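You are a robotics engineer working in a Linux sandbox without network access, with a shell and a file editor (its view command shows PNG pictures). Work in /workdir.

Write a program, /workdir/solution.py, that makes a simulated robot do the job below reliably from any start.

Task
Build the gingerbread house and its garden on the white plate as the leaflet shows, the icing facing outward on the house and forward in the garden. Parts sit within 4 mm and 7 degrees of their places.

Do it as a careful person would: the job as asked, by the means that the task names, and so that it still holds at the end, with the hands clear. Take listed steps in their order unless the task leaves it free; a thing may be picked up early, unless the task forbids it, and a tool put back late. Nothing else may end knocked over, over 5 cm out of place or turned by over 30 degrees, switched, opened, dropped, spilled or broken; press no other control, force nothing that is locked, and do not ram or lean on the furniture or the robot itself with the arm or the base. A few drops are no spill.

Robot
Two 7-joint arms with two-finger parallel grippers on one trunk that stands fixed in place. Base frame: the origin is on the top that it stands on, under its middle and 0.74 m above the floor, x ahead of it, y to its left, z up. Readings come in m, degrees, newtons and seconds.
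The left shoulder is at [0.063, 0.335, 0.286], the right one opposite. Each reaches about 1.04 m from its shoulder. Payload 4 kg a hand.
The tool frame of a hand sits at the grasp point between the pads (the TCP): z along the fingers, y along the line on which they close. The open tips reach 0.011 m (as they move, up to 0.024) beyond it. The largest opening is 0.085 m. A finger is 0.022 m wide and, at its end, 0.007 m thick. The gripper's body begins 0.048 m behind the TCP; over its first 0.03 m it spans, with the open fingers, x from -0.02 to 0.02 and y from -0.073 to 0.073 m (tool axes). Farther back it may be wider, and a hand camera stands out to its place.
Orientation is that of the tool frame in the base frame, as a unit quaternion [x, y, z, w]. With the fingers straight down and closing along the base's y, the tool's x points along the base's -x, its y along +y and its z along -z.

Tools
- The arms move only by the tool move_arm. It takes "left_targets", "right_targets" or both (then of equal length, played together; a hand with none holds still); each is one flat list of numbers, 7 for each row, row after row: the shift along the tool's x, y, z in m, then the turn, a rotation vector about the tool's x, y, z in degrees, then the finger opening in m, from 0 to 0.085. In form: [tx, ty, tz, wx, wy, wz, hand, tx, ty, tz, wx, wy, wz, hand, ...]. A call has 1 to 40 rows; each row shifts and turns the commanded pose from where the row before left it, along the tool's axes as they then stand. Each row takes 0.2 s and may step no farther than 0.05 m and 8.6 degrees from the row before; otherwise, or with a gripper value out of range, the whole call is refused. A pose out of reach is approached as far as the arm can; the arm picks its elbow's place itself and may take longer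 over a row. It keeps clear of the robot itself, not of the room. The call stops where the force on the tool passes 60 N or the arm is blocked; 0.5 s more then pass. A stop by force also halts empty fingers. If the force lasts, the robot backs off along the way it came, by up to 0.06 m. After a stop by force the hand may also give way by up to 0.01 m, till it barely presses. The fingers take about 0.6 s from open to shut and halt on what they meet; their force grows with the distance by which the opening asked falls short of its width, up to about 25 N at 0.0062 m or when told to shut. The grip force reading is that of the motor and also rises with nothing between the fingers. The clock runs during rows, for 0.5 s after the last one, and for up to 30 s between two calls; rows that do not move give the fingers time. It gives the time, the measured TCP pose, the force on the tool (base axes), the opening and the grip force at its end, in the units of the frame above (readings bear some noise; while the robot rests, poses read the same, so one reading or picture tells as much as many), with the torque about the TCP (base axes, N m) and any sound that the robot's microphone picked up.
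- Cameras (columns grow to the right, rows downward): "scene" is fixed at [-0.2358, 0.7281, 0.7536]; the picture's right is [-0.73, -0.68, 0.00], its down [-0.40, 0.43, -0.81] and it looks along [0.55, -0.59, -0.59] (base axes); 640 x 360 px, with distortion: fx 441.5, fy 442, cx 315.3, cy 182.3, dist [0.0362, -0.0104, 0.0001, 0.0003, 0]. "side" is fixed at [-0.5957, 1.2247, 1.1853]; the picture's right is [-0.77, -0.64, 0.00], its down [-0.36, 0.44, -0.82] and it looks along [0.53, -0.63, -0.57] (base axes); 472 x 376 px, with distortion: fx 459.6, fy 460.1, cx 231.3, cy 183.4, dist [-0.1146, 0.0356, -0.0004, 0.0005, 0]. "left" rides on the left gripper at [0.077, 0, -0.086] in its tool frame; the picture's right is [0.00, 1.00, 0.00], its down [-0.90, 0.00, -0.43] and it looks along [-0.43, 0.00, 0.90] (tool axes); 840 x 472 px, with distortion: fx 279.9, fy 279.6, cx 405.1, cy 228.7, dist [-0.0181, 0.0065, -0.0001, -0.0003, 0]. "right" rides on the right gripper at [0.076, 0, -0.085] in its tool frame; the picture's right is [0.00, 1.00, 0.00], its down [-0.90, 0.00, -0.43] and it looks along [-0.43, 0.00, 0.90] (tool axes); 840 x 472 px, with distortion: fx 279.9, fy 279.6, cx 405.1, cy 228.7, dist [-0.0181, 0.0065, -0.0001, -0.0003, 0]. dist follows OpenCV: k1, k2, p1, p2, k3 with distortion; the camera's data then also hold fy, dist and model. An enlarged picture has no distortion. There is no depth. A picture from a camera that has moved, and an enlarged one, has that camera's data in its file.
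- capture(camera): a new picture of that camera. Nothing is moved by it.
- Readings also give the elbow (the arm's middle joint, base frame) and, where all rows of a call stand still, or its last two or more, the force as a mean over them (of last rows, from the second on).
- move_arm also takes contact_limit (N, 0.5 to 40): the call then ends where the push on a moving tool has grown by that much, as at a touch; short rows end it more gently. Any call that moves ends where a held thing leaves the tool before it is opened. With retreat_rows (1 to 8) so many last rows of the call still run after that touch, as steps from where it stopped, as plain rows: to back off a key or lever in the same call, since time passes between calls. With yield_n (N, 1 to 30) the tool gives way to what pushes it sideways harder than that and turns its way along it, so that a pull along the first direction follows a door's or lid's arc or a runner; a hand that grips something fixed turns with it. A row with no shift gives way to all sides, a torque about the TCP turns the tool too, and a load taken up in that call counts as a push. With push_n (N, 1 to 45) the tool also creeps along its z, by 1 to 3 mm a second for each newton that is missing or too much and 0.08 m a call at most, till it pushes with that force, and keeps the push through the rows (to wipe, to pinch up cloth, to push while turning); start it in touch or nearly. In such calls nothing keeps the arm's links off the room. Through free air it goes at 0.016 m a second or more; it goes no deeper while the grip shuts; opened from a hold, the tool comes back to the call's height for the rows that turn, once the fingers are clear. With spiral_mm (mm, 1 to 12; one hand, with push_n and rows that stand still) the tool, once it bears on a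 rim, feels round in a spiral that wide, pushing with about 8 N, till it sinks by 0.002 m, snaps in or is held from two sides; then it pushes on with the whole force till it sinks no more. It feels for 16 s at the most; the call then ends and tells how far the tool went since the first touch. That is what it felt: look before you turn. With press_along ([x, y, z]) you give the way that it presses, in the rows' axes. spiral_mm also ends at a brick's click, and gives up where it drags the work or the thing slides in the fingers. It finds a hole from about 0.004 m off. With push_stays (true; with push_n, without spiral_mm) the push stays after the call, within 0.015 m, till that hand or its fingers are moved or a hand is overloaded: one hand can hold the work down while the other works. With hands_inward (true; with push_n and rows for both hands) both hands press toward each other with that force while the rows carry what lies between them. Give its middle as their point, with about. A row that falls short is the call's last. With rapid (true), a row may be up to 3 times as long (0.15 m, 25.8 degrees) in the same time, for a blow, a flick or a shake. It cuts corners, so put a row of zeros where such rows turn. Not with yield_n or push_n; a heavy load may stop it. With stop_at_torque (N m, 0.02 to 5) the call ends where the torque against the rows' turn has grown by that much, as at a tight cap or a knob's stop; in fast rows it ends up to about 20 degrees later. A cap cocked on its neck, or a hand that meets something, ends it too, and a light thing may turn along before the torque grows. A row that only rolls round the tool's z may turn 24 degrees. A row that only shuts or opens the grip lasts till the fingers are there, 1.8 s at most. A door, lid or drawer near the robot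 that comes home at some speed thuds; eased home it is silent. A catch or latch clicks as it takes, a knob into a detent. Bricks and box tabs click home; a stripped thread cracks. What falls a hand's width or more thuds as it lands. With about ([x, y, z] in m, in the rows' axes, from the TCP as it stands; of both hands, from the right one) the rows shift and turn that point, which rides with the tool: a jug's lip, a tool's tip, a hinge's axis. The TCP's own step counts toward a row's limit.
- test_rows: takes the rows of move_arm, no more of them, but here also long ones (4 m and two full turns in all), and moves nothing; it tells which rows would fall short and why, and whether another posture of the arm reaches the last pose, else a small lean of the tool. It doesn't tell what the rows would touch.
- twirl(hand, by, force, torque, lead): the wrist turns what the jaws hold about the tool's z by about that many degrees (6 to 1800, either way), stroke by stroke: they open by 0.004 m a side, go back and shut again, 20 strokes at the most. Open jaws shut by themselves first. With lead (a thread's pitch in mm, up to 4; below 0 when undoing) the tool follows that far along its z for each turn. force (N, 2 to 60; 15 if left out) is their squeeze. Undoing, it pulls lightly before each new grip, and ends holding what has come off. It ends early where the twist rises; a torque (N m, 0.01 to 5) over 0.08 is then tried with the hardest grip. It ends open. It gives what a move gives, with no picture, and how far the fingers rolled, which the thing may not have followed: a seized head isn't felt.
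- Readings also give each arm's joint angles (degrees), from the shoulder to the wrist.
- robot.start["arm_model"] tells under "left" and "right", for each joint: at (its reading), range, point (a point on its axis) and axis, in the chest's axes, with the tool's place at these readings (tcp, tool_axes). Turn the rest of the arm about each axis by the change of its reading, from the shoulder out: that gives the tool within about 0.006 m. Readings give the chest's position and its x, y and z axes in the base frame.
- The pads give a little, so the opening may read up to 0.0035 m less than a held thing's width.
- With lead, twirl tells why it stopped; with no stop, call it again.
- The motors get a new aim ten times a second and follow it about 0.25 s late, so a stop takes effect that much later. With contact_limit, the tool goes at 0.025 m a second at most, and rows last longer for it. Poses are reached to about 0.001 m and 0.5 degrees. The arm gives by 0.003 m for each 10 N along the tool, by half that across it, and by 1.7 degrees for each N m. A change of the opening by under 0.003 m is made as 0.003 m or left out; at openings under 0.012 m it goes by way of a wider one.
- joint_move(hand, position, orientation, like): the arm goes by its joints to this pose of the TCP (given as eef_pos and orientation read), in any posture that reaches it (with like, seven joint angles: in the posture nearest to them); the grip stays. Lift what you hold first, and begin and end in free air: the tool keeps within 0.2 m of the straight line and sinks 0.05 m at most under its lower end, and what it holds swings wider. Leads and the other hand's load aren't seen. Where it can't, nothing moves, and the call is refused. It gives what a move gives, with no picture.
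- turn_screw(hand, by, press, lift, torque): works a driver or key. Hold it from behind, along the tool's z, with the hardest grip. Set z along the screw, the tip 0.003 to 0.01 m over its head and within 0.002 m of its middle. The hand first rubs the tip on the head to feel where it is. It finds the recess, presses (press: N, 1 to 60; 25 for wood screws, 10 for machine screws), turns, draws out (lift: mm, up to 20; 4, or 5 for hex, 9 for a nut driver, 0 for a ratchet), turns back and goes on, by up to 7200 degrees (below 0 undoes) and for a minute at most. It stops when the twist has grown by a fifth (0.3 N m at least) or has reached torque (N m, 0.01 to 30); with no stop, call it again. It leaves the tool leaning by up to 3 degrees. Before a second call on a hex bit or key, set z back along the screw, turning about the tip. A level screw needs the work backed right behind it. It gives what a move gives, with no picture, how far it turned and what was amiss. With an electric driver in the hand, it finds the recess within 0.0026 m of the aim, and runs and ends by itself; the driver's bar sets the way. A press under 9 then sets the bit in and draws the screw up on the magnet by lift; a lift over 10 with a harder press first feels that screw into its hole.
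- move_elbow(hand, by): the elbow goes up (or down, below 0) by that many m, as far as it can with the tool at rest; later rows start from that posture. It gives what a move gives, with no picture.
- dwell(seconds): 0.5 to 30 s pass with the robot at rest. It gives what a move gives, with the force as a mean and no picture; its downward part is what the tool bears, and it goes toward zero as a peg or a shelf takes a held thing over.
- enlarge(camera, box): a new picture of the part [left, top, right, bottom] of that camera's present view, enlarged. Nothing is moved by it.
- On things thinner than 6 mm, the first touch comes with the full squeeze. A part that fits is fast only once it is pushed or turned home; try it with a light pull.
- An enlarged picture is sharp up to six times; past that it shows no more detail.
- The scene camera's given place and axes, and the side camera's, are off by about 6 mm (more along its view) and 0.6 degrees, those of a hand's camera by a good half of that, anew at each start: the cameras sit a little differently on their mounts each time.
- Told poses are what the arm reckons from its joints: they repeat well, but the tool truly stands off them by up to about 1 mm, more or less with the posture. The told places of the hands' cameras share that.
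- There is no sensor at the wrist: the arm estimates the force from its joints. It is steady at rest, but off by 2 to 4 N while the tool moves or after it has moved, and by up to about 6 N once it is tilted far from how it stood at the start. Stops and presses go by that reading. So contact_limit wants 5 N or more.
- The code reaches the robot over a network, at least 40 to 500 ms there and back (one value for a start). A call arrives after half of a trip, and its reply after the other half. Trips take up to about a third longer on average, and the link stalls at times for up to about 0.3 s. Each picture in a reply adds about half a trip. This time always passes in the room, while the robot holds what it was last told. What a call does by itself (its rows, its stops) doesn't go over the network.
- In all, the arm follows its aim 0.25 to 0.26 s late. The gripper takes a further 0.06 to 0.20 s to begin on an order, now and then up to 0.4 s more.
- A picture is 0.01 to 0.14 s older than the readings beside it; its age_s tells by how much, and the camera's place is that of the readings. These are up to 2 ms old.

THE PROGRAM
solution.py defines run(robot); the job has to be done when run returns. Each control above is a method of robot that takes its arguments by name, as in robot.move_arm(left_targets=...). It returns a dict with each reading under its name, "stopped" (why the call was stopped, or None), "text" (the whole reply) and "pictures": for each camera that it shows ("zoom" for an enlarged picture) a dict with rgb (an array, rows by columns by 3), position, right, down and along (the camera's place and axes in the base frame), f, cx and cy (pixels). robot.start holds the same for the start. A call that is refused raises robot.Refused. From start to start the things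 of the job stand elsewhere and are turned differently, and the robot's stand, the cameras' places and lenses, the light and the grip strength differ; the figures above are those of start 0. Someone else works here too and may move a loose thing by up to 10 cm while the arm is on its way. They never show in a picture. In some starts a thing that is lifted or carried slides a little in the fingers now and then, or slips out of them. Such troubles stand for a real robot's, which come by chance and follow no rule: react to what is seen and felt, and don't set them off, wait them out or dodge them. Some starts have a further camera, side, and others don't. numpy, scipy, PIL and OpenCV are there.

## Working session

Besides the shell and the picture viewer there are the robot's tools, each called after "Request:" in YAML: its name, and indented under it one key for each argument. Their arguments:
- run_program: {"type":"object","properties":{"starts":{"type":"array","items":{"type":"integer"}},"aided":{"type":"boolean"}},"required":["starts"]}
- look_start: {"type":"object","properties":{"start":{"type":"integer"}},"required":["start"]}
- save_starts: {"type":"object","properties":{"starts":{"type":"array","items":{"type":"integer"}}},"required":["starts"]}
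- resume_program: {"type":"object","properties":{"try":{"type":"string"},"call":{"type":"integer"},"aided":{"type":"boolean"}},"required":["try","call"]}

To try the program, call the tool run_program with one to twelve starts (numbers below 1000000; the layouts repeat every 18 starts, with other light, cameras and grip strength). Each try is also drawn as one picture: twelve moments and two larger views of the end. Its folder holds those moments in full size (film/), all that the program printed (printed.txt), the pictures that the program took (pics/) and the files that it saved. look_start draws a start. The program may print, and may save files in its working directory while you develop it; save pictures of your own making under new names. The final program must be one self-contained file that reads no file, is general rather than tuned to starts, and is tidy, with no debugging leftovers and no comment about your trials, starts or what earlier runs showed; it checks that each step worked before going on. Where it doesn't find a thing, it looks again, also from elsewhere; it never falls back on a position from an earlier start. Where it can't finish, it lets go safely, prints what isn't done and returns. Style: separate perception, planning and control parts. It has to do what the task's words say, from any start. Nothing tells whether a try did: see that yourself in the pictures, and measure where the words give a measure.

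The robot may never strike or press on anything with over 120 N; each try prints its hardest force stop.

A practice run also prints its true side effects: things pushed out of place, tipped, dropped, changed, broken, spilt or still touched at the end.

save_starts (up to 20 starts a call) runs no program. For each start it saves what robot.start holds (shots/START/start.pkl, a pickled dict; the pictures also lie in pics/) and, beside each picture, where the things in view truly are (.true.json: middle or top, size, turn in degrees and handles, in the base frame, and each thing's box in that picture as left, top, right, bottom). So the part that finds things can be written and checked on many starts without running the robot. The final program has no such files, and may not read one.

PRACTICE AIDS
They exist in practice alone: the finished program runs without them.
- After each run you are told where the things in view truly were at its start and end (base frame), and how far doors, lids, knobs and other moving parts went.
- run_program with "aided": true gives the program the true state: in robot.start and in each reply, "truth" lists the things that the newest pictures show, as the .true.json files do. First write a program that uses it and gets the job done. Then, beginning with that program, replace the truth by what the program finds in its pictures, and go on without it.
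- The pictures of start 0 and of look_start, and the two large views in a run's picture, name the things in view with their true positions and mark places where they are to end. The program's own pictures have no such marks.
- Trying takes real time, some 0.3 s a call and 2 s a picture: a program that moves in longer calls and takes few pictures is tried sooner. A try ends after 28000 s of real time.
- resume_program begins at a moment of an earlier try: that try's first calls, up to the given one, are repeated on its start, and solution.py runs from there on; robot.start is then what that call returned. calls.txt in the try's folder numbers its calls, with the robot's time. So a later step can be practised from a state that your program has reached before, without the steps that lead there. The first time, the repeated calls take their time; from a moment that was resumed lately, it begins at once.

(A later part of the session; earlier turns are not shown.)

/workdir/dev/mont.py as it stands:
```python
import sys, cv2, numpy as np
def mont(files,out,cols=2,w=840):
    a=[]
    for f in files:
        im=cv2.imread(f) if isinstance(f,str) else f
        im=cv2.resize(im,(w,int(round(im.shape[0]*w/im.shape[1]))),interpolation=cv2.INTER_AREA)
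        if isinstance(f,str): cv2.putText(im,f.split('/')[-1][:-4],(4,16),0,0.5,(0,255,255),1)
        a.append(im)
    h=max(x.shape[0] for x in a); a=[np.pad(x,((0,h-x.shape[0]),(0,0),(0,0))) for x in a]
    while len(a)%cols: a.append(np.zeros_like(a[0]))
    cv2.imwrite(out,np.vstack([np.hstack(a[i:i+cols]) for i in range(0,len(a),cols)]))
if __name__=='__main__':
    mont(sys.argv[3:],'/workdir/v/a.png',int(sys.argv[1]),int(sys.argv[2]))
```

Request:
run_program:
  starts: [18,19,20,3,22,23,24,25,26]
  aided: true

```text
start 18: the program ran to its end; ended at 63 s after 29 calls; force stops 0; side effects: none; picture: runs/011_start18/film.png
truly, at the start (base frame, m): building plate middle [0.184, -0.012, 0.008], turned -90.0 degrees; door gable middle [0.318, 0.384, 0.063], turned -90.0 degrees; window gable middle [0.393, 0.384, 0.063], turned -90.0 degrees; side wall biscuit middle [0.249, 0.384, 0.037], turned -90.0 degrees; side wall biscuit middle [0.184, 0.384, 0.037], turned -90.0 degrees; biscuit tree middle [0.373, -0.221, 0.043], turned -90.0 degrees; biscuit tree middle [0.373, -0.306, 0.043], turned -90.0 degrees; gingerbread man middle [0.374, -0.391, 0.04], turned -90.0 degrees; biscuit fence middle [0.194, -0.227, 0.026], turned -90.0 degrees; biscuit fence middle [0.279, -0.227, 0.026], turned -90.0 degrees; roof biscuit middle [0.361, 0.249, 0.016], turned -90.0 degrees; roof biscuit middle [0.217, 0.249, 0.016], turned -90.0 degrees; candy stick middle [0.24, -0.402, 0.021], turned -90.0 degrees; red lollipop middle [0.336, -0.347, 0.014], turned 131.0 degrees; yellow lollipop middle [0.205, -0.327, 0.042], turned -90.0 degrees; yellow t-shirt middle [0.539, 0.03, 0.04], its own corners (two of the hem, then the upper outer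 ends) [[0.458, 0.035, 0.007], [0.534, 0.053, 0.006], [0.555, -0.068, 0.006], [0.478, 0.103, 0.008]], the middle of its top edge [0.631, -0.023, 0.007], 17% lying open
truly, at the end (base frame, m): building plate middle [0.184, -0.012, 0.008], turned -90.0 degrees; door gable middle [0.318, 0.384, 0.063], turned -90.0 degrees; window gable middle [0.393, 0.384, 0.063], turned -90.0 degrees; side wall biscuit middle [0.249, 0.384, 0.037], turned -90.0 degrees; side wall biscuit middle [0.184, 0.384, 0.037], turned -90.0 degrees; biscuit tree middle [0.373, -0.221, 0.043], turned -90.0 degrees; biscuit tree middle [0.373, -0.306, 0.043], turned -90.0 degrees; gingerbread man middle [0.374, -0.391, 0.04], turned -90.0 degrees; biscuit fence middle [0.194, -0.227, 0.026], turned -90.0 degrees; biscuit fence middle [0.279, -0.227, 0.026], turned -90.0 degrees; roof biscuit middle [0.361, 0.249, 0.016], turned -90.0 degrees; roof biscuit middle [0.217, 0.249, 0.016], turned -90.0 degrees; candy stick middle [0.24, -0.402, 0.021], turned -90.0 degrees; red lollipop middle [0.336, -0.347, 0.014], turned 131.0 degrees; yellow lollipop middle [0.205, -0.327, 0.042], turned -90.0 degrees; leaflet middle [0.54, 0.41, 0.133], turned -90.0 degrees

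start 19: the program ran to its end; ended at 49 s after 29 calls; force stops 0; side effects: none; picture: runs/011_start19/film.png
truly, at the start (base frame, m): building plate middle [0.283, -0.033, 0.008], turned -180.0 degrees; door gable middle [0.368, 0.334, 0.063], turned -90.0 degrees; window gable middle [0.443, 0.334, 0.063], turned -90.0 degrees; side wall biscuit middle [0.299, 0.334, 0.037], turned -90.0 degrees; side wall biscuit middle [0.234, 0.334, 0.037], turned -90.0 degrees; biscuit tree middle [0.423, -0.257, 0.043], turned -85.0 degrees; biscuit tree middle [0.43, -0.342, 0.043], turned -85.0 degrees; gingerbread man middle [0.437, -0.427, 0.04], turned -85.0 degrees; biscuit fence middle [0.245, -0.277, 0.026], turned -85.0 degrees; biscuit fence middle [0.33, -0.27, 0.026], turned -85.0 degrees; roof biscuit middle [0.411, 0.199, 0.016], turned -90.0 degrees; roof biscuit middle [0.267, 0.199, 0.016], turned -90.0 degrees; candy stick middle [0.305, -0.448, 0.021], turned -85.0 degrees; red lollipop middle [0.314, -0.408, 0.014], turned 141.0 degrees; yellow lollipop middle [0.263, -0.376, 0.042], turned -85.0 degrees; yellow t-shirt middle [0.589, -0.02, 0.04], its own corners (two of the hem, then the upper outer ends) [[0.508, -0.015, 0.007], [0.584, 0.003, 0.006], [0.605, -0.118, 0.006], [0.528, 0.053, 0.008]], the middle of its top edge [0.681, -0.073, 0.007], 17% lying open
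truly, at the end (base frame, m): building plate middle [0.283, -0.033, 0.008], turned -180.0 degrees; door gable middle [0.368, 0.334, 0.063], turned -90.0 degrees; window gable middle [0.443, 0.334, 0.063], turned -90.0 degrees; side wall biscuit middle [0.299, 0.334, 0.037], turned -90.0 degrees; side wall biscuit middle [0.234, 0.334, 0.037], turned -90.0 degrees; biscuit tree middle [0.423, -0.257, 0.043], turned -85.0 degrees; biscuit tree middle [0.43, -0.342, 0.043], turned -85.0 degrees; gingerbread man middle [0.437, -0.427, 0.04], turned -85.0 degrees; biscuit fence middle [0.245, -0.277, 0.026], turned -85.0 degrees; biscuit fence middle [0.33, -0.27, 0.026], turned -85.0 degrees; roof biscuit middle [0.411, 0.199, 0.016], turned -90.0 degrees; roof biscuit middle [0.267, 0.199, 0.016], turned -90.0 degrees; candy stick middle [0.305, -0.448, 0.021], turned -85.0 degrees; red lollipop middle [0.314, -0.408, 0.014], turned 141.0 degrees; yellow lollipop middle [0.263, -0.376, 0.042], turned -85.0 degrees; leaflet middle [0.59, 0.36, 0.133], turned -90.0 degrees

start 20: the program ran to its end; ended at 57 s after 29 calls; force stops 0; side effects: none; picture: runs/011_start20/film.png
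truly, at the start (base frame, m): building plate middle [0.262, -0.007, 0.008], turned -86.0 degrees; door gable middle [0.368, 0.384, 0.063], turned -90.0 degrees; window gable middle [0.443, 0.384, 0.063], turned -90.0 degrees; side wall biscuit middle [0.299, 0.384, 0.037], turned -90.0 degrees; side wall biscuit middle [0.234, 0.384, 0.037], turned -90.0 degrees; biscuit tree middle [0.407, -0.244, 0.043], turned -98.0 degrees; biscuit tree middle [0.395, -0.329, 0.043], turned -98.0 degrees; gingerbread man middle [0.382, -0.413, 0.04], turned -98.0 degrees; biscuit fence middle [0.23, -0.223, 0.026], turned -98.0 degrees; biscuit fence middle [0.314, -0.236, 0.026], turned -98.0 degrees; roof biscuit middle [0.411, 0.249, 0.016], turned -90.0 degrees; roof biscuit middle [0.267, 0.249, 0.016], turned -90.0 degrees; candy stick middle [0.249, -0.403, 0.021], turned -98.0 degrees; red lollipop middle [0.258, -0.36, 0.014], turned 82.0 degrees; yellow lollipop middle [0.225, -0.324, 0.042], turned -98.0 degrees; yellow t-shirt middle [0.589, 0.03, 0.04], its own corners (two of the hem, then the upper outer ends) [[0.508, 0.035, 0.007], [0.584, 0.053, 0.006], [0.605, -0.068, 0.006], [0.528, 0.103, 0.008]], the middle of its top edge [0.681, -0.023, 0.007], 17% lying open
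truly, at the end (base frame, m): building plate middle [0.262, -0.007, 0.008], turned -86.0 degrees; door gable middle [0.368, 0.384, 0.063], turned -90.0 degrees; window gable middle [0.443, 0.384, 0.063], turned -90.0 degrees; side wall biscuit middle [0.299, 0.384, 0.037], turned -90.0 degrees; side wall biscuit middle [0.234, 0.384, 0.037], turned -90.0 degrees; biscuit tree middle [0.407, -0.244, 0.043], turned -98.0 degrees; biscuit tree middle [0.395, -0.329, 0.043], turned -98.0 degrees; gingerbread man middle [0.382, -0.413, 0.04], turned -98.0 degrees; biscuit fence middle [0.23, -0.223, 0.026], turned -98.0 degrees; biscuit fence middle [0.314, -0.236, 0.026], turned -98.0 degrees; roof biscuit middle [0.411, 0.249, 0.016], turned -90.0 degrees; roof biscuit middle [0.267, 0.249, 0.016], turned -90.0 degrees; candy stick middle [0.249, -0.403, 0.021], turned -98.0 degrees; red lollipop middle [0.258, -0.36, 0.014], turned 82.0 degrees; yellow lollipop middle [0.225, -0.324, 0.042], turned -98.0 degrees; blue biscuit tray middle [0.302, -0.315, 0.01], turned -98.0 degrees

start 3: the program ran to its end; ended at 64 s after 29 calls; force stops 0; side effects: none; picture: runs/011_start3/film.png
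truly, at the start (base frame, m): building plate middle [0.268, 0.021, 0.008], turned 7.0 degrees; door gable middle [0.368, 0.384, 0.063], turned -90.0 degrees; window gable middle [0.443, 0.384, 0.063], turned -90.0 degrees; side wall biscuit middle [0.299, 0.384, 0.037], turned -90.0 degrees; side wall biscuit middle [0.234, 0.384, 0.037], turned -90.0 degrees; biscuit tree middle [0.405, -0.252, 0.043], turned -98.0 degrees; biscuit tree middle [0.393, -0.336, 0.043], turned -98.0 degrees; gingerbread man middle [0.382, -0.421, 0.04], turned -98.0 degrees; biscuit fence middle [0.227, -0.233, 0.026], turned -98.0 degrees; biscuit fence middle [0.312, -0.244, 0.026], turned -98.0 degrees; roof biscuit middle [0.411, 0.249, 0.016], turned -90.0 degrees; roof biscuit middle [0.267, 0.249, 0.016], turned -90.0 degrees; candy stick middle [0.248, -0.412, 0.021], turned -98.0 degrees; red lollipop middle [0.277, -0.369, 0.014], turned -17.0 degrees; yellow lollipop middle [0.224, -0.333, 0.042], turned -98.0 degrees; yellow t-shirt middle [0.589, 0.03, 0.04], its own corners (two of the hem, then the upper outer ends) [[0.508, 0.035, 0.007], [0.584, 0.053, 0.006], [0.605, -0.068, 0.006], [0.528, 0.103, 0.008]], the middle of its top edge [0.681, -0.023, 0.007], 17% lying open
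truly, at the end (base frame, m): building plate middle [0.268, 0.021, 0.008], turned 7.0 degrees; door gable middle [0.368, 0.384, 0.063], turned -90.0 degrees; window gable middle [0.443, 0.384, 0.063], turned -90.0 degrees; side wall biscuit middle [0.299, 0.384, 0.037], turned -90.0 degrees; side wall biscuit middle [0.234, 0.384, 0.037], turned -90.0 degrees; biscuit tree middle [0.405, -0.252, 0.043], turned -98.0 degrees; biscuit tree middle [0.393, -0.336, 0.043], turned -98.0 degrees; gingerbread man middle [0.382, -0.421, 0.04], turned -98.0 degrees; biscuit fence middle [0.227, -0.233, 0.026], turned -98.0 degrees; biscuit fence middle [0.312, -0.244, 0.026], turned -98.0 degrees; roof biscuit middle [0.411, 0.249, 0.016], turned -90.0 degrees; roof biscuit middle [0.267, 0.249, 0.016], turned -90.0 degrees; candy stick middle [0.248, -0.412, 0.021], turned -98.0 degrees; red lollipop middle [0.277, -0.369, 0.014], turned -17.0 degrees; yellow lollipop middle [0.224, -0.333, 0.042], turned -98.0 degrees; blue biscuit tray middle [0.301, -0.324, 0.01], turned -98.0 degrees

start 22: the program ran to its end; ended at 55 s after 29 calls; force stops 0; side effects: none; picture: runs/011_start22/film.png
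truly, at the start (base frame, m): building plate middle [0.309, -0.017, 0.008], turned -87.0 degrees; door gable middle [0.368, 0.384, 0.063], turned -90.0 degrees; window gable middle [0.443, 0.384, 0.063], turned -90.0 degrees; side wall biscuit middle [0.299, 0.384, 0.037], turned -90.0 degrees; side wall biscuit middle [0.234, 0.384, 0.037], turned -90.0 degrees; biscuit tree middle [0.394, -0.231, 0.043], turned -91.0 degrees; biscuit tree middle [0.393, -0.316, 0.043], turned -91.0 degrees; gingerbread man middle [0.393, -0.401, 0.04], turned -91.0 degrees; biscuit fence middle [0.215, -0.234, 0.026], turned -91.0 degrees; biscuit fence middle [0.3, -0.235, 0.026], turned -91.0 degrees; roof biscuit middle [0.411, 0.249, 0.016], turned -90.0 degrees; roof biscuit middle [0.267, 0.249, 0.016], turned -90.0 degrees; candy stick middle [0.259, -0.409, 0.021], turned -91.0 degrees; red lollipop middle [0.331, -0.34, 0.014], turned -19.0 degrees; yellow lollipop middle [0.224, -0.334, 0.042], turned -91.0 degrees; yellow t-shirt middle [0.589, 0.03, 0.04], its own corners (two of the hem, then the upper outer ends) [[0.508, 0.035, 0.007], [0.584, 0.053, 0.006], [0.605, -0.068, 0.006], [0.528, 0.103, 0.008]], the middle of its top edge [0.681, -0.023, 0.007], 17% lying open
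truly, at the end (base frame, m): building plate middle [0.309, -0.017, 0.008], turned -87.0 degrees; door gable middle [0.368, 0.384, 0.063], turned -90.0 degrees; window gable middle [0.443, 0.384, 0.063], turned -90.0 degrees; side wall biscuit middle [0.299, 0.384, 0.037], turned -90.0 degrees; side wall biscuit middle [0.234, 0.384, 0.037], turned -90.0 degrees; biscuit tree middle [0.394, -0.231, 0.043], turned -91.0 degrees; biscuit tree middle [0.393, -0.316, 0.043], turned -91.0 degrees; gingerbread man middle [0.393, -0.401, 0.04], turned -91.0 degrees; biscuit fence middle [0.215, -0.234, 0.026], turned -91.0 degrees; biscuit fence middle [0.3, -0.235, 0.026], turned -91.0 degrees; roof biscuit middle [0.411, 0.249, 0.016], turned -90.0 degrees; roof biscuit middle [0.267, 0.249, 0.016], turned -90.0 degrees; candy stick middle [0.259, -0.409, 0.021], turned -91.0 degrees; red lollipop middle [0.331, -0.34, 0.014], turned -19.0 degrees; yellow lollipop middle [0.224, -0.334, 0.042], turned -91.0 degrees; leaflet middle [0.59, 0.41, 0.133], turned -90.0 degrees

start 23: the program ran to its end; ended at 54 s after 29 calls; force stops 0; side effects: none; picture: runs/011_start23/film.png
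truly, at the start (base frame, m): building plate middle [0.317, 0.014, 0.008], turned -91.0 degrees; door gable middle [0.368, 0.384, 0.063], turned -90.0 degrees; window gable middle [0.443, 0.384, 0.063], turned -90.0 degrees; side wall biscuit middle [0.299, 0.384, 0.037], turned -90.0 degrees; side wall biscuit middle [0.234, 0.384, 0.037], turned -90.0 degrees; biscuit tree middle [0.419, -0.261, 0.043], turned -103.0 degrees; biscuit tree middle [0.4, -0.343, 0.043], turned -103.0 degrees; gingerbread man middle [0.382, -0.426, 0.04], turned -103.0 degrees; biscuit fence middle [0.243, -0.226, 0.026], turned -103.0 degrees; biscuit fence middle [0.326, -0.245, 0.026], turned -103.0 degrees; roof biscuit middle [0.411, 0.249, 0.016], turned -90.0 degrees; roof biscuit middle [0.267, 0.249, 0.016], turned -90.0 degrees; candy stick middle [0.249, -0.407, 0.021], turned -103.0 degrees; red lollipop middle [0.287, -0.263, 0.014], turned 24.0 degrees; yellow lollipop middle [0.231, -0.326, 0.042], turned -103.0 degrees; yellow t-shirt middle [0.589, 0.03, 0.04], its own corners (two of the hem, then the upper outer ends) [[0.508, 0.035, 0.007], [0.584, 0.053, 0.006], [0.605, -0.068, 0.006], [0.528, 0.103, 0.008]], the middle of its top edge [0.681, -0.023, 0.007], 17% lying open
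truly, at the end (base frame, m): building plate middle [0.317, 0.014, 0.008], turned -91.0 degrees; door gable middle [0.368, 0.384, 0.063], turned -90.0 degrees; window gable middle [0.443, 0.384, 0.063], turned -90.0 degrees; side wall biscuit middle [0.299, 0.384, 0.037], turned -90.0 degrees; side wall biscuit middle [0.234, 0.384, 0.037], turned -90.0 degrees; biscuit tree middle [0.419, -0.261, 0.043], turned -103.0 degrees; biscuit tree middle [0.4, -0.343, 0.043], turned -103.0 degrees; gingerbread man middle [0.382, -0.426, 0.04], turned -103.0 degrees; biscuit fence middle [0.243, -0.226, 0.026], turned -103.0 degrees; biscuit fence middle [0.326, -0.245, 0.026], turned -103.0 degrees; roof biscuit middle [0.411, 0.249, 0.016], turned -90.0 degrees; roof biscuit middle [0.267, 0.249, 0.016], turned -90.0 degrees; candy stick middle [0.249, -0.407, 0.021], turned -103.0 degrees; red lollipop middle [0.287, -0.263, 0.014], turned 24.0 degrees; yellow lollipop middle [0.231, -0.326, 0.042], turned -103.0 degrees; blue biscuit tray middle [0.309, -0.323, 0.01], turned -103.0 degrees

start 24: the program ran to its end; ended at 52 s after 29 calls; force stops 0; side effects: none; picture: runs/011_start24/film.png
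truly, at the start (base frame, m): building plate middle [0.299, -0.039, 0.008], turned -2.0 degrees; door gable middle [0.368, 0.334, 0.063], turned -90.0 degrees; window gable middle [0.443, 0.334, 0.063], turned -90.0 degrees; side wall biscuit middle [0.299, 0.334, 0.037], turned -90.0 degrees; side wall biscuit middle [0.234, 0.334, 0.037], turned -90.0 degrees; biscuit tree middle [0.391, -0.259, 0.043], turned -89.0 degrees; biscuit tree middle [0.392, -0.344, 0.043], turned -89.0 degrees; gingerbread man middle [0.393, -0.429, 0.04], turned -89.0 degrees; biscuit fence middle [0.213, -0.266, 0.026], turned -89.0 degrees; biscuit fence middle [0.298, -0.265, 0.026], turned -89.0 degrees; roof biscuit middle [0.411, 0.199, 0.016], turned -90.0 degrees; roof biscuit middle [0.267, 0.199, 0.016], turned -90.0 degrees; candy stick middle [0.26, -0.44, 0.021], turned -89.0 degrees; red lollipop middle [0.265, -0.4, 0.014], turned 99.0 degrees; yellow lollipop middle [0.224, -0.366, 0.042], turned -89.0 degrees; yellow t-shirt middle [0.589, -0.02, 0.04], its own corners (two of the hem, then the upper outer ends) [[0.508, -0.015, 0.007], [0.584, 0.003, 0.006], [0.605, -0.118, 0.006], [0.528, 0.053, 0.008]], the middle of its top edge [0.681, -0.073, 0.007], 17% lying open
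truly, at the end (base frame, m): building plate middle [0.299, -0.039, 0.008], turned -2.0 degrees; door gable middle [0.368, 0.334, 0.063], turned -90.0 degrees; window gable middle [0.443, 0.334, 0.063], turned -90.0 degrees; side wall biscuit middle [0.299, 0.334, 0.037], turned -90.0 degrees; side wall biscuit middle [0.234, 0.334, 0.037], turned -90.0 degrees; biscuit tree middle [0.391, -0.259, 0.043], turned -89.0 degrees; biscuit tree middle [0.392, -0.344, 0.043], turned -89.0 degrees; gingerbread man middle [0.393, -0.429, 0.04], turned -89.0 degrees; biscuit fence middle [0.213, -0.266, 0.026], turned -89.0 degrees; biscuit fence middle [0.298, -0.265, 0.026], turned -89.0 degrees; roof biscuit middle [0.411, 0.199, 0.016], turned -90.0 degrees; roof biscuit middle [0.267, 0.199, 0.016], turned -90.0 degrees; candy stick middle [0.26, -0.44, 0.021], turned -89.0 degrees; red lollipop middle [0.265, -0.4, 0.014], turned 99.0 degrees; yellow lollipop middle [0.224, -0.366, 0.042], turned -89.0 degrees; leaflet middle [0.59, 0.36, 0.133], turned -90.0 degrees

start 25: the program ran to its end; ended at 47 s after 29 calls; force stops 0; side effects: none; picture: runs/011_start25/film.png
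truly, at the start (base frame, m): building plate middle [0.264, -0.049, 0.008], turned -91.0 degrees; door gable middle [0.318, 0.334, 0.063], turned -90.0 degrees; window gable middle [0.393, 0.334, 0.063], turned -90.0 degrees; side wall biscuit middle [0.249, 0.334, 0.037], turned -90.0 degrees; side wall biscuit middle [0.184, 0.334, 0.037], turned -90.0 degrees; biscuit tree middle [0.38, -0.26, 0.043], turned -92.0 degrees; biscuit tree middle [0.377, -0.345, 0.043], turned -92.0 degrees; gingerbread man middle [0.375, -0.43, 0.04], turned -92.0 degrees; biscuit fence middle [0.201, -0.26, 0.026], turned -92.0 degrees; biscuit fence middle [0.286, -0.262, 0.026], turned -92.0 degrees; roof biscuit middle [0.361, 0.199, 0.016], turned -90.0 degrees; roof biscuit middle [0.217, 0.199, 0.016], turned -90.0 degrees; candy stick middle [0.241, -0.436, 0.021], turned -92.0 degrees; red lollipop middle [0.34, -0.295, 0.014], turned 62.0 degrees; yellow lollipop middle [0.208, -0.36, 0.042], turned -92.0 degrees; yellow t-shirt middle [0.539, -0.02, 0.04], its own corners (two of the hem, then the upper outer ends) [[0.458, -0.015, 0.007], [0.534, 0.003, 0.006], [0.555, -0.118, 0.006], [0.478, 0.053, 0.008]], the middle of its top edge [0.631, -0.073, 0.007], 17% lying open
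truly, at the end (base frame, m): building plate middle [0.264, -0.049, 0.008], turned -91.0 degrees; door gable middle [0.318, 0.334, 0.063], turned -90.0 degrees; window gable middle [0.393, 0.334, 0.063], turned -90.0 degrees; side wall biscuit middle [0.249, 0.334, 0.037], turned -90.0 degrees; side wall biscuit middle [0.184, 0.334, 0.037], turned -90.0 degrees; biscuit tree middle [0.38, -0.26, 0.043], turned -92.0 degrees; biscuit tree middle [0.377, -0.345, 0.043], turned -92.0 degrees; gingerbread man middle [0.375, -0.43, 0.04], turned -92.0 degrees; biscuit fence middle [0.201, -0.26, 0.026], turned -92.0 degrees; biscuit fence middle [0.286, -0.262, 0.026], turned -92.0 degrees; roof biscuit middle [0.361, 0.199, 0.016], turned -90.0 degrees; roof biscuit middle [0.217, 0.199, 0.016], turned -90.0 degrees; candy stick middle [0.241, -0.436, 0.021], turned -92.0 degrees; red lollipop middle [0.34, -0.295, 0.014], turned 62.0 degrees; yellow lollipop middle [0.208, -0.36, 0.042], turned -92.0 degrees; leaflet middle [0.54, 0.36, 0.133], turned -90.0 degrees

start 26: the program ran to its end; ended at 47 s after 29 calls; force stops 0; side effects: none; picture: runs/011_start26/film.png
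truly, at the start (base frame, m): building plate middle [0.228, -0.002, 0.008], turned 103.0 degrees; door gable middle [0.368, 0.384, 0.063], turned -90.0 degrees; window gable middle [0.443, 0.384, 0.063], turned -90.0 degrees; side wall biscuit middle [0.299, 0.384, 0.037], turned -90.0 degrees; side wall biscuit middle [0.234, 0.384, 0.037], turned -90.0 degrees; biscuit tree middle [0.385, -0.233, 0.043], turned -88.0 degrees; biscuit tree middle [0.388, -0.318, 0.043], turned -88.0 degrees; gingerbread man middle [0.391, -0.403, 0.04], turned -88.0 degrees; biscuit fence middle [0.206, -0.245, 0.026], turned -88.0 degrees; biscuit fence middle [0.291, -0.242, 0.026], turned -88.0 degrees; roof biscuit middle [0.411, 0.249, 0.016], turned -90.0 degrees; roof biscuit middle [0.267, 0.249, 0.016], turned -90.0 degrees; candy stick middle [0.258, -0.418, 0.021], turned -88.0 degrees; red lollipop middle [0.318, -0.336, 0.014], turned 180.0 degrees; yellow lollipop middle [0.22, -0.345, 0.042], turned -88.0 degrees; yellow t-shirt middle [0.589, 0.03, 0.04], its own corners (two of the hem, then the upper outer ends) [[0.508, 0.035, 0.007], [0.584, 0.053, 0.006], [0.605, -0.068, 0.006], [0.528, 0.103, 0.008]], the middle of its top edge [0.681, -0.023, 0.007], 17% lying open
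truly, at the end (base frame, m): building plate middle [0.228, -0.002, 0.008], turned 103.0 degrees; door gable middle [0.368, 0.384, 0.063], turned -90.0 degrees; window gable middle [0.443, 0.384, 0.063], turned -90.0 degrees; side wall biscuit middle [0.299, 0.384, 0.037], turned -90.0 degrees; side wall biscuit middle [0.234, 0.384, 0.037], turned -90.0 degrees; biscuit tree middle [0.385, -0.233, 0.043], turned -88.0 degrees; biscuit tree middle [0.388, -0.318, 0.043], turned -88.0 degrees; gingerbread man middle [0.391, -0.403, 0.04], turned -88.0 degrees; biscuit fence middle [0.206, -0.245, 0.026], turned -88.0 degrees; biscuit fence middle [0.291, -0.242, 0.026], turned -88.0 degrees; roof biscuit middle [0.411, 0.249, 0.016], turned -90.0 degrees; roof biscuit middle [0.267, 0.249, 0.016], turned -90.0 degrees; candy stick middle [0.258, -0.418, 0.021], turned -88.0 degrees; red lollipop middle [0.318, -0.336, 0.014], turned 180.0 degrees; yellow lollipop middle [0.22, -0.345, 0.042], turned -88.0 degrees; leaflet middle [0.59, 0.41, 0.133], turned -90.0 degrees
```

Request:
run_program:
  starts: [27,28,29,30,31,32,33,34,35]
  aided: true

```text
start 27: the program ran to its end; ended at 60 s after 29 calls; force stops 0; side effects: none; picture: runs/012_start27/film.png
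truly, at the start (base frame, m): building plate middle [0.275, 0.008, 0.008], turned -82.0 degrees; door gable middle [0.368, 0.384, 0.063], turned -90.0 degrees; window gable middle [0.443, 0.384, 0.063], turned -90.0 degrees; side wall biscuit middle [0.299, 0.384, 0.037], turned -90.0 degrees; side wall biscuit middle [0.234, 0.384, 0.037], turned -90.0 degrees; biscuit tree middle [0.403, -0.212, 0.043], turned -91.0 degrees; biscuit tree middle [0.401, -0.297, 0.043], turned -91.0 degrees; gingerbread man middle [0.4, -0.382, 0.04], turned -91.0 degrees; biscuit fence middle [0.224, -0.214, 0.026], turned -91.0 degrees; biscuit fence middle [0.309, -0.215, 0.026], turned -91.0 degrees; roof biscuit middle [0.411, 0.249, 0.016], turned -90.0 degrees; roof biscuit middle [0.267, 0.249, 0.016], turned -90.0 degrees; candy stick middle [0.266, -0.39, 0.021], turned -91.0 degrees; red lollipop middle [0.369, -0.26, 0.014], turned -77.0 degrees; yellow lollipop middle [0.232, -0.314, 0.042], turned -91.0 degrees; blue biscuit tray middle [0.307, -0.295, 0.01], turned -91.0 degrees
truly, at the end (base frame, m): building plate middle [0.275, 0.008, 0.008], turned -82.0 degrees; door gable middle [0.368, 0.384, 0.063], turned -90.0 degrees; window gable middle [0.443, 0.384, 0.063], turned -90.0 degrees; side wall biscuit middle [0.299, 0.384, 0.037], turned -90.0 degrees; side wall biscuit middle [0.234, 0.384, 0.037], turned -90.0 degrees; biscuit tree middle [0.403, -0.212, 0.043], turned -91.0 degrees; biscuit tree middle [0.401, -0.297, 0.043], turned -91.0 degrees; gingerbread man middle [0.4, -0.382, 0.04], turned -91.0 degrees; biscuit fence middle [0.224, -0.214, 0.026], turned -91.0 degrees; biscuit fence middle [0.309, -0.215, 0.026], turned -91.0 degrees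; roof biscuit middle [0.411, 0.249, 0.016], turned -90.0 degrees; roof biscuit middle [0.267, 0.249, 0.016], turned -90.0 degrees; candy stick middle [0.266, -0.39, 0.021], turned -91.0 degrees; red lollipop middle [0.369, -0.26, 0.014], turned -77.0 degrees; yellow lollipop middle [0.232, -0.314, 0.042], turned -91.0 degrees; leaflet middle [0.59, 0.41, 0.133], turned -90.0 degrees

start 28: the program ran to its end; ended at 50 s after 29 calls; force stops 0; side effects: none; picture: runs/012_start28/film.png
truly, at the start (base frame, m): building plate middle [0.23, -0.028, 0.008], turned 91.0 degrees; door gable middle [0.318, 0.334, 0.063], turned -90.0 degrees; window gable middle [0.393, 0.334, 0.063], turned -90.0 degrees; side wall biscuit middle [0.249, 0.334, 0.037], turned -90.0 degrees; side wall biscuit middle [0.184, 0.334, 0.037], turned -90.0 degrees; biscuit tree middle [0.383, -0.281, 0.043], turned -94.0 degrees; biscuit tree middle [0.377, -0.366, 0.043], turned -94.0 degrees; gingerbread man middle [0.372, -0.45, 0.04], turned -94.0 degrees; biscuit fence middle [0.204, -0.274, 0.026], turned -94.0 degrees; biscuit fence middle [0.289, -0.28, 0.026], turned -94.0 degrees; roof biscuit middle [0.361, 0.199, 0.016], turned -90.0 degrees; roof biscuit middle [0.217, 0.199, 0.016], turned -90.0 degrees; candy stick middle [0.238, -0.452, 0.021], turned -94.0 degrees; red lollipop middle [0.253, -0.3, 0.014], turned -148.0 degrees; yellow lollipop middle [0.208, -0.375, 0.042], turned -94.0 degrees; yellow t-shirt middle [0.539, -0.02, 0.04], its own corners (two of the hem, then the upper outer ends) [[0.458, -0.015, 0.007], [0.534, 0.003, 0.006], [0.555, -0.118, 0.006], [0.478, 0.053, 0.008]], the middle of its top edge [0.631, -0.073,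 0.007], 17% lying open
truly, at the end (base frame, m): building plate middle [0.23, -0.028, 0.008], turned 91.0 degrees; door gable middle [0.318, 0.334, 0.063], turned -90.0 degrees; window gable middle [0.393, 0.334, 0.063], turned -90.0 degrees; side wall biscuit middle [0.249, 0.334, 0.037], turned -90.0 degrees; side wall biscuit middle [0.184, 0.334, 0.037], turned -90.0 degrees; biscuit tree middle [0.383, -0.281, 0.043], turned -94.0 degrees; biscuit tree middle [0.377, -0.366, 0.043], turned -94.0 degrees; gingerbread man middle [0.372, -0.45, 0.04], turned -94.0 degrees; biscuit fence middle [0.204, -0.274, 0.026], turned -94.0 degrees; biscuit fence middle [0.289, -0.28, 0.026], turned -94.0 degrees; roof biscuit middle [0.361, 0.199, 0.016], turned -90.0 degrees; roof biscuit middle [0.217, 0.199, 0.016], turned -90.0 degrees; candy stick middle [0.238, -0.452, 0.021], turned -94.0 degrees; red lollipop middle [0.253, -0.3, 0.014], turned -148.0 degrees; yellow lollipop middle [0.208, -0.375, 0.042], turned -94.0 degrees; leaflet middle [0.547, 0.356, 0.133], turned -90.0 degrees

start 29: the program ran to its end; ended at 50 s after 29 calls; force stops 0; side effects: none; picture: runs/012_start29/film.png
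truly, at the start (base frame, m): building plate middle [0.211, -0.05, 0.008], turned 102.0 degrees; door gable middle [0.318, 0.334, 0.063], turned -90.0 degrees; window gable middle [0.393, 0.334, 0.063], turned -90.0 degrees; side wall biscuit middle [0.249, 0.334, 0.037], turned -90.0 degrees; side wall biscuit middle [0.184, 0.334, 0.037], turned -90.0 degrees; biscuit tree middle [0.381, -0.274, 0.043], turned -90.0 degrees; biscuit tree middle [0.38, -0.359, 0.043], turned -90.0 degrees; gingerbread man middle [0.38, -0.444, 0.04], turned -90.0 degrees; biscuit fence middle [0.202, -0.278, 0.026], turned -90.0 degrees; biscuit fence middle [0.287, -0.278, 0.026], turned -90.0 degrees; roof biscuit middle [0.361, 0.199, 0.016], turned -90.0 degrees; roof biscuit middle [0.217, 0.199, 0.016], turned -90.0 degrees; candy stick middle [0.246, -0.453, 0.021], turned -90.0 degrees; red lollipop middle [0.341, -0.355, 0.014], turned 138.0 degrees; yellow lollipop middle [0.211, -0.378, 0.042], turned -90.0 degrees; yellow t-shirt middle [0.539, -0.02, 0.04], its own corners (two of the hem, then the upper outer ends) [[0.458, -0.015, 0.007], [0.534, 0.003, 0.006], [0.555, -0.118, 0.006], [0.478, 0.053, 0.008]], the middle of its top edge [0.631, -0.073, 0.007], 17% lying open
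truly, at the end (base frame, m): building plate middle [0.211, -0.05, 0.008], turned 102.0 degrees; door gable middle [0.318, 0.334, 0.063], turned -90.0 degrees; window gable middle [0.393, 0.334, 0.063], turned -90.0 degrees; side wall biscuit middle [0.249, 0.334, 0.037], turned -90.0 degrees; side wall biscuit middle [0.184, 0.334, 0.037], turned -90.0 degrees; biscuit tree middle [0.381, -0.274, 0.043], turned -90.0 degrees; biscuit tree middle [0.38, -0.359, 0.043], turned -90.0 degrees; gingerbread man middle [0.38, -0.444, 0.04], turned -90.0 degrees; biscuit fence middle [0.202, -0.278, 0.026], turned -90.0 degrees; biscuit fence middle [0.287, -0.278, 0.026], turned -90.0 degrees; roof biscuit middle [0.361, 0.199, 0.016], turned -90.0 degrees; roof biscuit middle [0.217, 0.199, 0.016], turned -90.0 degrees; candy stick middle [0.246, -0.453, 0.021], turned -90.0 degrees; red lollipop middle [0.341, -0.355, 0.014], turned 138.0 degrees; yellow lollipop middle [0.211, -0.378, 0.042], turned -90.0 degrees; leaflet middle [0.54, 0.36, 0.133], turned -90.0 degrees

start 30: the program ran to its end; ended at 57 s after 29 calls; force stops 0; side effects: none; picture: runs/012_start30/film.png
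truly, at the start (base frame, m): building plate middle [0.324, -0.04, 0.008], turned -98.0 degrees; door gable middle [0.368, 0.334, 0.063], turned -90.0 degrees; window gable middle [0.443, 0.334, 0.063], turned -90.0 degrees; side wall biscuit middle [0.299, 0.334, 0.037], turned -90.0 degrees; side wall biscuit middle [0.234, 0.334, 0.037], turned -90.0 degrees; biscuit tree middle [0.41, -0.264, 0.043], turned -87.0 degrees; biscuit tree middle [0.414, -0.349, 0.043], turned -87.0 degrees; gingerbread man middle [0.418, -0.434, 0.04], turned -87.0 degrees; biscuit fence middle [0.232, -0.277, 0.026], turned -87.0 degrees; biscuit fence middle [0.316, -0.273, 0.026], turned -87.0 degrees; roof biscuit middle [0.411, 0.199, 0.016], turned -90.0 degrees; roof biscuit middle [0.267, 0.199, 0.016], turned -90.0 degrees; candy stick middle [0.285, -0.45, 0.021], turned -87.0 degrees; red lollipop middle [0.368, -0.377, 0.014], turned 72.0 degrees; yellow lollipop middle [0.246, -0.376, 0.042], turned -87.0 degrees; yellow t-shirt middle [0.589, -0.02, 0.04], its own corners (two of the hem, then the upper outer ends) [[0.508, -0.015, 0.007], [0.584, 0.003, 0.006], [0.605, -0.118, 0.006], [0.528, 0.053, 0.008]], the middle of its top edge [0.681, -0.073, 0.007], 17% lying open
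truly, at the end (base frame, m): building plate middle [0.324, -0.04, 0.008], turned -98.0 degrees; door gable middle [0.368, 0.334, 0.063], turned -90.0 degrees; window gable middle [0.443, 0.334, 0.063], turned -90.0 degrees; side wall biscuit middle [0.299, 0.334, 0.037], turned -90.0 degrees; side wall biscuit middle [0.234, 0.334, 0.037], turned -90.0 degrees; biscuit tree middle [0.41, -0.264, 0.043], turned -87.0 degrees; biscuit tree middle [0.414, -0.349, 0.043], turned -87.0 degrees; gingerbread man middle [0.418, -0.434, 0.04], turned -87.0 degrees; biscuit fence middle [0.232, -0.277, 0.026], turned -87.0 degrees; biscuit fence middle [0.316, -0.273, 0.026], turned -87.0 degrees; roof biscuit middle [0.411, 0.199, 0.016], turned -90.0 degrees; roof biscuit middle [0.267, 0.199, 0.016], turned -90.0 degrees; candy stick middle [0.285, -0.45, 0.021], turned -87.0 degrees; red lollipop middle [0.368, -0.377, 0.014], turned 72.0 degrees; yellow lollipop middle [0.246, -0.376, 0.042], turned -87.0 degrees; leaflet middle [0.598, 0.356, 0.133], turned -89.0 degrees

start 31: the program ran to its end; ended at 49 s after 29 calls; force stops 0; side effects: none; picture: runs/012_start31/film.png
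truly, at the start (base frame, m): building plate middle [0.271, -0.059, 0.008], turned 2.0 degrees; door gable middle [0.318, 0.334, 0.063], turned -90.0 degrees; window gable middle [0.393, 0.334, 0.063], turned -90.0 degrees; side wall biscuit middle [0.249, 0.334, 0.037], turned -90.0 degrees; side wall biscuit middle [0.184, 0.334, 0.037], turned -90.0 degrees; biscuit tree middle [0.382, -0.277, 0.043], turned -95.0 degrees; biscuit tree middle [0.374, -0.361, 0.043], turned -95.0 degrees; gingerbread man middle [0.367, -0.446, 0.04], turned -95.0 degrees; biscuit fence middle [0.204, -0.266, 0.026], turned -95.0 degrees; biscuit fence middle [0.288, -0.273, 0.026], turned -95.0 degrees; roof biscuit middle [0.361, 0.199, 0.016], turned -90.0 degrees; roof biscuit middle [0.217, 0.199, 0.016], turned -90.0 degrees; candy stick middle [0.233, -0.444, 0.021], turned -95.0 degrees; red lollipop middle [0.315, -0.345, 0.013], turned -119.0 degrees; yellow lollipop middle [0.205, -0.366, 0.042], turned -95.0 degrees; yellow t-shirt middle [0.539, -0.02, 0.04], its own corners (two of the hem, then the upper outer ends) [[0.458, -0.015, 0.007], [0.534, 0.003, 0.006], [0.555, -0.118, 0.006], [0.478, 0.053, 0.008]], the middle of its top edge [0.631, -0.073, 0.007], 17% lying open
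truly, at the end (base frame, m): building plate middle [0.271, -0.059, 0.008], turned 2.0 degrees; door gable middle [0.318, 0.334, 0.063], turned -90.0 degrees; window gable middle [0.393, 0.334, 0.063], turned -90.0 degrees; side wall biscuit middle [0.249, 0.334, 0.037], turned -90.0 degrees; side wall biscuit middle [0.184, 0.334, 0.037], turned -90.0 degrees; biscuit tree middle [0.382, -0.277, 0.043], turned -95.0 degrees; biscuit tree middle [0.374, -0.361, 0.043], turned -95.0 degrees; gingerbread man middle [0.367, -0.446, 0.04], turned -95.0 degrees; biscuit fence middle [0.204, -0.266, 0.026], turned -95.0 degrees; biscuit fence middle [0.288, -0.273, 0.026], turned -95.0 degrees; roof biscuit middle [0.361, 0.199, 0.016], turned -90.0 degrees; roof biscuit middle [0.217, 0.199, 0.016], turned -90.0 degrees; candy stick middle [0.233, -0.444, 0.021], turned -95.0 degrees; red lollipop middle [0.315, -0.345, 0.013], turned -119.0 degrees; yellow lollipop middle [0.205, -0.366, 0.042], turned -95.0 degrees; leaflet middle [0.552, 0.358, 0.133], turned -91.0 degrees

start 32: the program ran to its end; ended at 51 s after 29 calls; force stops 0; side effects: none; picture: runs/012_start32/film.png
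truly, at the start (base frame, m): building plate middle [0.249, -0.051, 0.008], turned -90.0 degrees; door gable middle [0.368, 0.334, 0.063], turned -90.0 degrees; window gable middle [0.443, 0.334, 0.063], turned -90.0 degrees; side wall biscuit middle [0.299, 0.334, 0.037], turned -90.0 degrees; side wall biscuit middle [0.234, 0.334, 0.037], turned -90.0 degrees; biscuit tree middle [0.385, -0.26, 0.043], turned -90.0 degrees; biscuit tree middle [0.385, -0.345, 0.043], turned -90.0 degrees; gingerbread man middle [0.386, -0.43, 0.04], turned -90.0 degrees; biscuit fence middle [0.206, -0.266, 0.026], turned -90.0 degrees; biscuit fence middle [0.291, -0.265, 0.026], turned -90.0 degrees; roof biscuit middle [0.411, 0.199, 0.016], turned -90.0 degrees; roof biscuit middle [0.267, 0.199, 0.016], turned -90.0 degrees; candy stick middle [0.252, -0.44, 0.021], turned -90.0 degrees; red lollipop middle [0.351, -0.316, 0.013], turned -136.0 degrees; yellow lollipop middle [0.217, -0.366, 0.042], turned -90.0 degrees; yellow t-shirt middle [0.589, -0.02, 0.04], its own corners (two of the hem, then the upper outer ends) [[0.508, -0.015, 0.007], [0.584, 0.003, 0.006], [0.605, -0.118, 0.006], [0.528, 0.053, 0.008]], the middle of its top edge [0.681, -0.073, 0.007], 17% lying open
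truly, at the end (base frame, m): building plate middle [0.249, -0.051, 0.008], turned -90.0 degrees; door gable middle [0.368, 0.334, 0.063], turned -90.0 degrees; window gable middle [0.443, 0.334, 0.063], turned -90.0 degrees; side wall biscuit middle [0.299, 0.334, 0.037], turned -90.0 degrees; side wall biscuit middle [0.234, 0.334, 0.037], turned -90.0 degrees; biscuit tree middle [0.385, -0.26, 0.043], turned -90.0 degrees; biscuit tree middle [0.385, -0.345, 0.043], turned -90.0 degrees; gingerbread man middle [0.386, -0.43, 0.04], turned -90.0 degrees; biscuit fence middle [0.206, -0.266, 0.026], turned -90.0 degrees; biscuit fence middle [0.291, -0.265, 0.026], turned -90.0 degrees; roof biscuit middle [0.411, 0.199, 0.016], turned -90.0 degrees; roof biscuit middle [0.267, 0.199, 0.016], turned -90.0 degrees; candy stick middle [0.252, -0.44, 0.021], turned -90.0 degrees; red lollipop middle [0.351, -0.316, 0.013], turned -136.0 degrees; yellow lollipop middle [0.217, -0.366, 0.042], turned -90.0 degrees; leaflet middle [0.59, 0.36, 0.133], turned -90.0 degrees

start 33: the program ran to its end; ended at 54 s after 29 calls; force stops 0; side effects: none; picture: runs/012_start33/film.png
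truly, at the start (base frame, m): building plate middle [0.278, -0.076, 0.008], turned 12.0 degrees; door gable middle [0.368, 0.284, 0.063], turned -90.0 degrees; window gable middle [0.443, 0.284, 0.063], turned -90.0 degrees; side wall biscuit middle [0.299, 0.284, 0.037], turned -90.0 degrees; side wall biscuit middle [0.234, 0.284, 0.037], turned -90.0 degrees; biscuit tree middle [0.428, -0.313, 0.043], turned -88.0 degrees; biscuit tree middle [0.431, -0.398, 0.043], turned -88.0 degrees; gingerbread man middle [0.433, -0.483, 0.04], turned -88.0 degrees; biscuit fence middle [0.249, -0.324, 0.026], turned -88.0 degrees; biscuit fence middle [0.334, -0.321, 0.026], turned -88.0 degrees; roof biscuit middle [0.411, 0.149, 0.016], turned -90.0 degrees; roof biscuit middle [0.267, 0.149, 0.016], turned -90.0 degrees; candy stick middle [0.3, -0.497, 0.021], turned -88.0 degrees; red lollipop middle [0.388, -0.429, 0.014], turned 60.0 degrees; yellow lollipop middle [0.263, -0.424, 0.042], turned -88.0 degrees; yellow t-shirt middle [0.589, -0.07, 0.04], its own corners (two of the hem, then the upper outer ends) [[0.508, -0.065, 0.007], [0.584, -0.047, 0.006], [0.605, -0.168, 0.006], [0.528, 0.003, 0.008]], the middle of its top edge [0.681, -0.123, 0.007], 17% lying open
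truly, at the end (base frame, m): building plate middle [0.278, -0.076, 0.008], turned 12.0 degrees; door gable middle [0.368, 0.284, 0.063], turned -90.0 degrees; window gable middle [0.443, 0.284, 0.063], turned -90.0 degrees; side wall biscuit middle [0.299, 0.284, 0.037], turned -90.0 degrees; side wall biscuit middle [0.234, 0.284, 0.037], turned -90.0 degrees; biscuit tree middle [0.428, -0.313, 0.043], turned -88.0 degrees; biscuit tree middle [0.431, -0.398, 0.043], turned -88.0 degrees; gingerbread man middle [0.433, -0.483, 0.04], turned -88.0 degrees; biscuit fence middle [0.249, -0.324, 0.026], turned -88.0 degrees; biscuit fence middle [0.334, -0.321, 0.026], turned -88.0 degrees; roof biscuit middle [0.411, 0.149, 0.016], turned -90.0 degrees; roof biscuit middle [0.267, 0.149, 0.016], turned -90.0 degrees; candy stick middle [0.3, -0.497, 0.021], turned -88.0 degrees; red lollipop middle [0.388, -0.429, 0.014], turned 60.0 degrees; yellow lollipop middle [0.263, -0.424, 0.042], turned -88.0 degrees; leaflet middle [0.59, 0.31, 0.133], turned -90.0 degrees

start 34: the program ran to its end; ended at 52 s after 29 calls; force stops 0; side effects: none; picture: runs/012_start34/film.png
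truly, at the start (base frame, m): building plate middle [0.266, 0.011, 0.008], turned -68.0 degrees; door gable middle [0.368, 0.384, 0.063], turned -90.0 degrees; window gable middle [0.443, 0.384, 0.063], turned -90.0 degrees; side wall biscuit middle [0.299, 0.384, 0.037], turned -90.0 degrees; side wall biscuit middle [0.234, 0.384, 0.037], turned -90.0 degrees; biscuit tree middle [0.399, -0.239, 0.043], turned -96.0 degrees; biscuit tree middle [0.391, -0.323, 0.043], turned -96.0 degrees; gingerbread man middle [0.382, -0.408, 0.04], turned -96.0 degrees; biscuit fence middle [0.221, -0.225, 0.026], turned -96.0 degrees; biscuit fence middle [0.306, -0.234, 0.026], turned -96.0 degrees; roof biscuit middle [0.411, 0.249, 0.016], turned -90.0 degrees; roof biscuit middle [0.267, 0.249, 0.016], turned -90.0 degrees; candy stick middle [0.248, -0.404, 0.021], turned -96.0 degrees; red lollipop middle [0.278, -0.371, 0.014], turned -91.0 degrees; yellow lollipop middle [0.221, -0.326, 0.042], turned -96.0 degrees; yellow t-shirt middle [0.589, 0.03, 0.04], its own corners (two of the hem, then the upper outer ends) [[0.508, 0.035, 0.007], [0.584, 0.053, 0.006], [0.605, -0.068, 0.006], [0.528, 0.103, 0.008]], the middle of its top edge [0.681, -0.023, 0.007], 17% lying open
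truly, at the end (base frame, m): building plate middle [0.266, 0.011, 0.008], turned -68.0 degrees; door gable middle [0.368, 0.384, 0.063], turned -90.0 degrees; window gable middle [0.443, 0.384, 0.063], turned -90.0 degrees; side wall biscuit middle [0.299, 0.384, 0.037], turned -90.0 degrees; side wall biscuit middle [0.234, 0.384, 0.037], turned -90.0 degrees; biscuit tree middle [0.399, -0.239, 0.043], turned -96.0 degrees; biscuit tree middle [0.391, -0.323, 0.043], turned -96.0 degrees; gingerbread man middle [0.382, -0.408, 0.04], turned -96.0 degrees; biscuit fence middle [0.221, -0.225, 0.026], turned -96.0 degrees; biscuit fence middle [0.306, -0.234, 0.026], turned -96.0 degrees; roof biscuit middle [0.411, 0.249, 0.016], turned -90.0 degrees; roof biscuit middle [0.267, 0.249, 0.016], turned -90.0 degrees; candy stick middle [0.248, -0.404, 0.021], turned -96.0 degrees; red lollipop middle [0.278, -0.371, 0.014], turned -91.0 degrees; yellow lollipop middle [0.221, -0.326, 0.042], turned -96.0 degrees; blue biscuit tray middle [0.297, -0.314, 0.01], turned -96.0 degrees

start 35: the program ran to its end; ended at 59 s after 29 calls; force stops 0; side effects: none; picture: runs/012_start35/film.png
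truly, at the start (base frame, m): building plate middle [0.268, 0.017, 0.008], turned -23.0 degrees; door gable middle [0.368, 0.384, 0.063], turned -90.0 degrees; window gable middle [0.443, 0.384, 0.063], turned -90.0 degrees; side wall biscuit middle [0.299, 0.384, 0.037], turned -90.0 degrees; side wall biscuit middle [0.234, 0.384, 0.037], turned -90.0 degrees; biscuit tree middle [0.421, -0.221, 0.043], turned -93.0 degrees; biscuit tree middle [0.417, -0.306, 0.043], turned -93.0 degrees; gingerbread man middle [0.413, -0.391, 0.04], turned -93.0 degrees; biscuit fence middle [0.243, -0.218, 0.026], turned -93.0 degrees; biscuit fence middle [0.328, -0.222, 0.026], turned -93.0 degrees; roof biscuit middle [0.411, 0.249, 0.016], turned -90.0 degrees; roof biscuit middle [0.267, 0.249, 0.016], turned -90.0 degrees; candy stick middle [0.279, -0.395, 0.021], turned -93.0 degrees; red lollipop middle [0.3, -0.329, 0.014], turned -40.0 degrees; yellow lollipop middle [0.248, -0.318, 0.042], turned -93.0 degrees; yellow t-shirt middle [0.589, 0.03, 0.04], its own corners (two of the hem, then the upper outer ends) [[0.508, 0.035, 0.007], [0.584, 0.053, 0.006], [0.605, -0.068, 0.006], [0.528, 0.103, 0.008]], the middle of its top edge [0.681, -0.023, 0.007], 17% lying open
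truly, at the end (base frame, m): building plate middle [0.268, 0.017, 0.008], turned -23.0 degrees; door gable middle [0.368, 0.384, 0.063], turned -90.0 degrees; window gable middle [0.443, 0.384, 0.063], turned -90.0 degrees; side wall biscuit middle [0.299, 0.384, 0.037], turned -90.0 degrees; side wall biscuit middle [0.234, 0.384, 0.037], turned -90.0 degrees; biscuit tree middle [0.421, -0.221, 0.043], turned -93.0 degrees; biscuit tree middle [0.417, -0.306, 0.043], turned -93.0 degrees; gingerbread man middle [0.413, -0.391, 0.04], turned -93.0 degrees; biscuit fence middle [0.243, -0.218, 0.026], turned -93.0 degrees; biscuit fence middle [0.328, -0.222, 0.026], turned -93.0 degrees; roof biscuit middle [0.411, 0.249, 0.016], turned -90.0 degrees; roof biscuit middle [0.267, 0.249, 0.016], turned -90.0 degrees; candy stick middle [0.279, -0.395, 0.021], turned -93.0 degrees; red lollipop middle [0.3, -0.329, 0.014], turned -40.0 degrees; yellow lollipop middle [0.248, -0.318, 0.042], turned -93.0 degrees; blue biscuit tray middle [0.324, -0.302, 0.01], turned -93.0 degrees
```

```bash
cd /workdir; grep -h -i "refus\|no ik" runs/01[12]_*/log.txt; ls runs/011_start18; cd runs/011_start18; python3 ../../dev/mont.py 3 640 over.png overw.png cal_left0.png cal_left1.png cal_left2.png sur_left0.png sur_left1.png sur_left2.png leaf.png cal_right0.png cal_right1.png cal_right2.png sur_right0.png sur_right1.png sur_right2.png
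```

```text
cal_left0.pkl
cal_left0.png
cal_left1.pkl
cal_left1.png
cal_left2.pkl
cal_left2.png
cal_right0.pkl
cal_right0.png
cal_right1.pkl
cal_right1.png
cal_right2.pkl
cal_right2.png
calls.txt
film
film.png
leaf.pkl
leaf.png
log.txt
over.pkl
over.png
overw.pkl
overw.png
pics
printed.txt
solution.py
sur_left0.pkl
sur_left0.png
sur_left1.pkl
sur_left1.png
sur_left2.pkl
sur_left2.png
sur_right0.pkl
sur_right0.png
sur_right1.pkl
sur_right1.png
sur_right2.pkl
sur_right2.png
```

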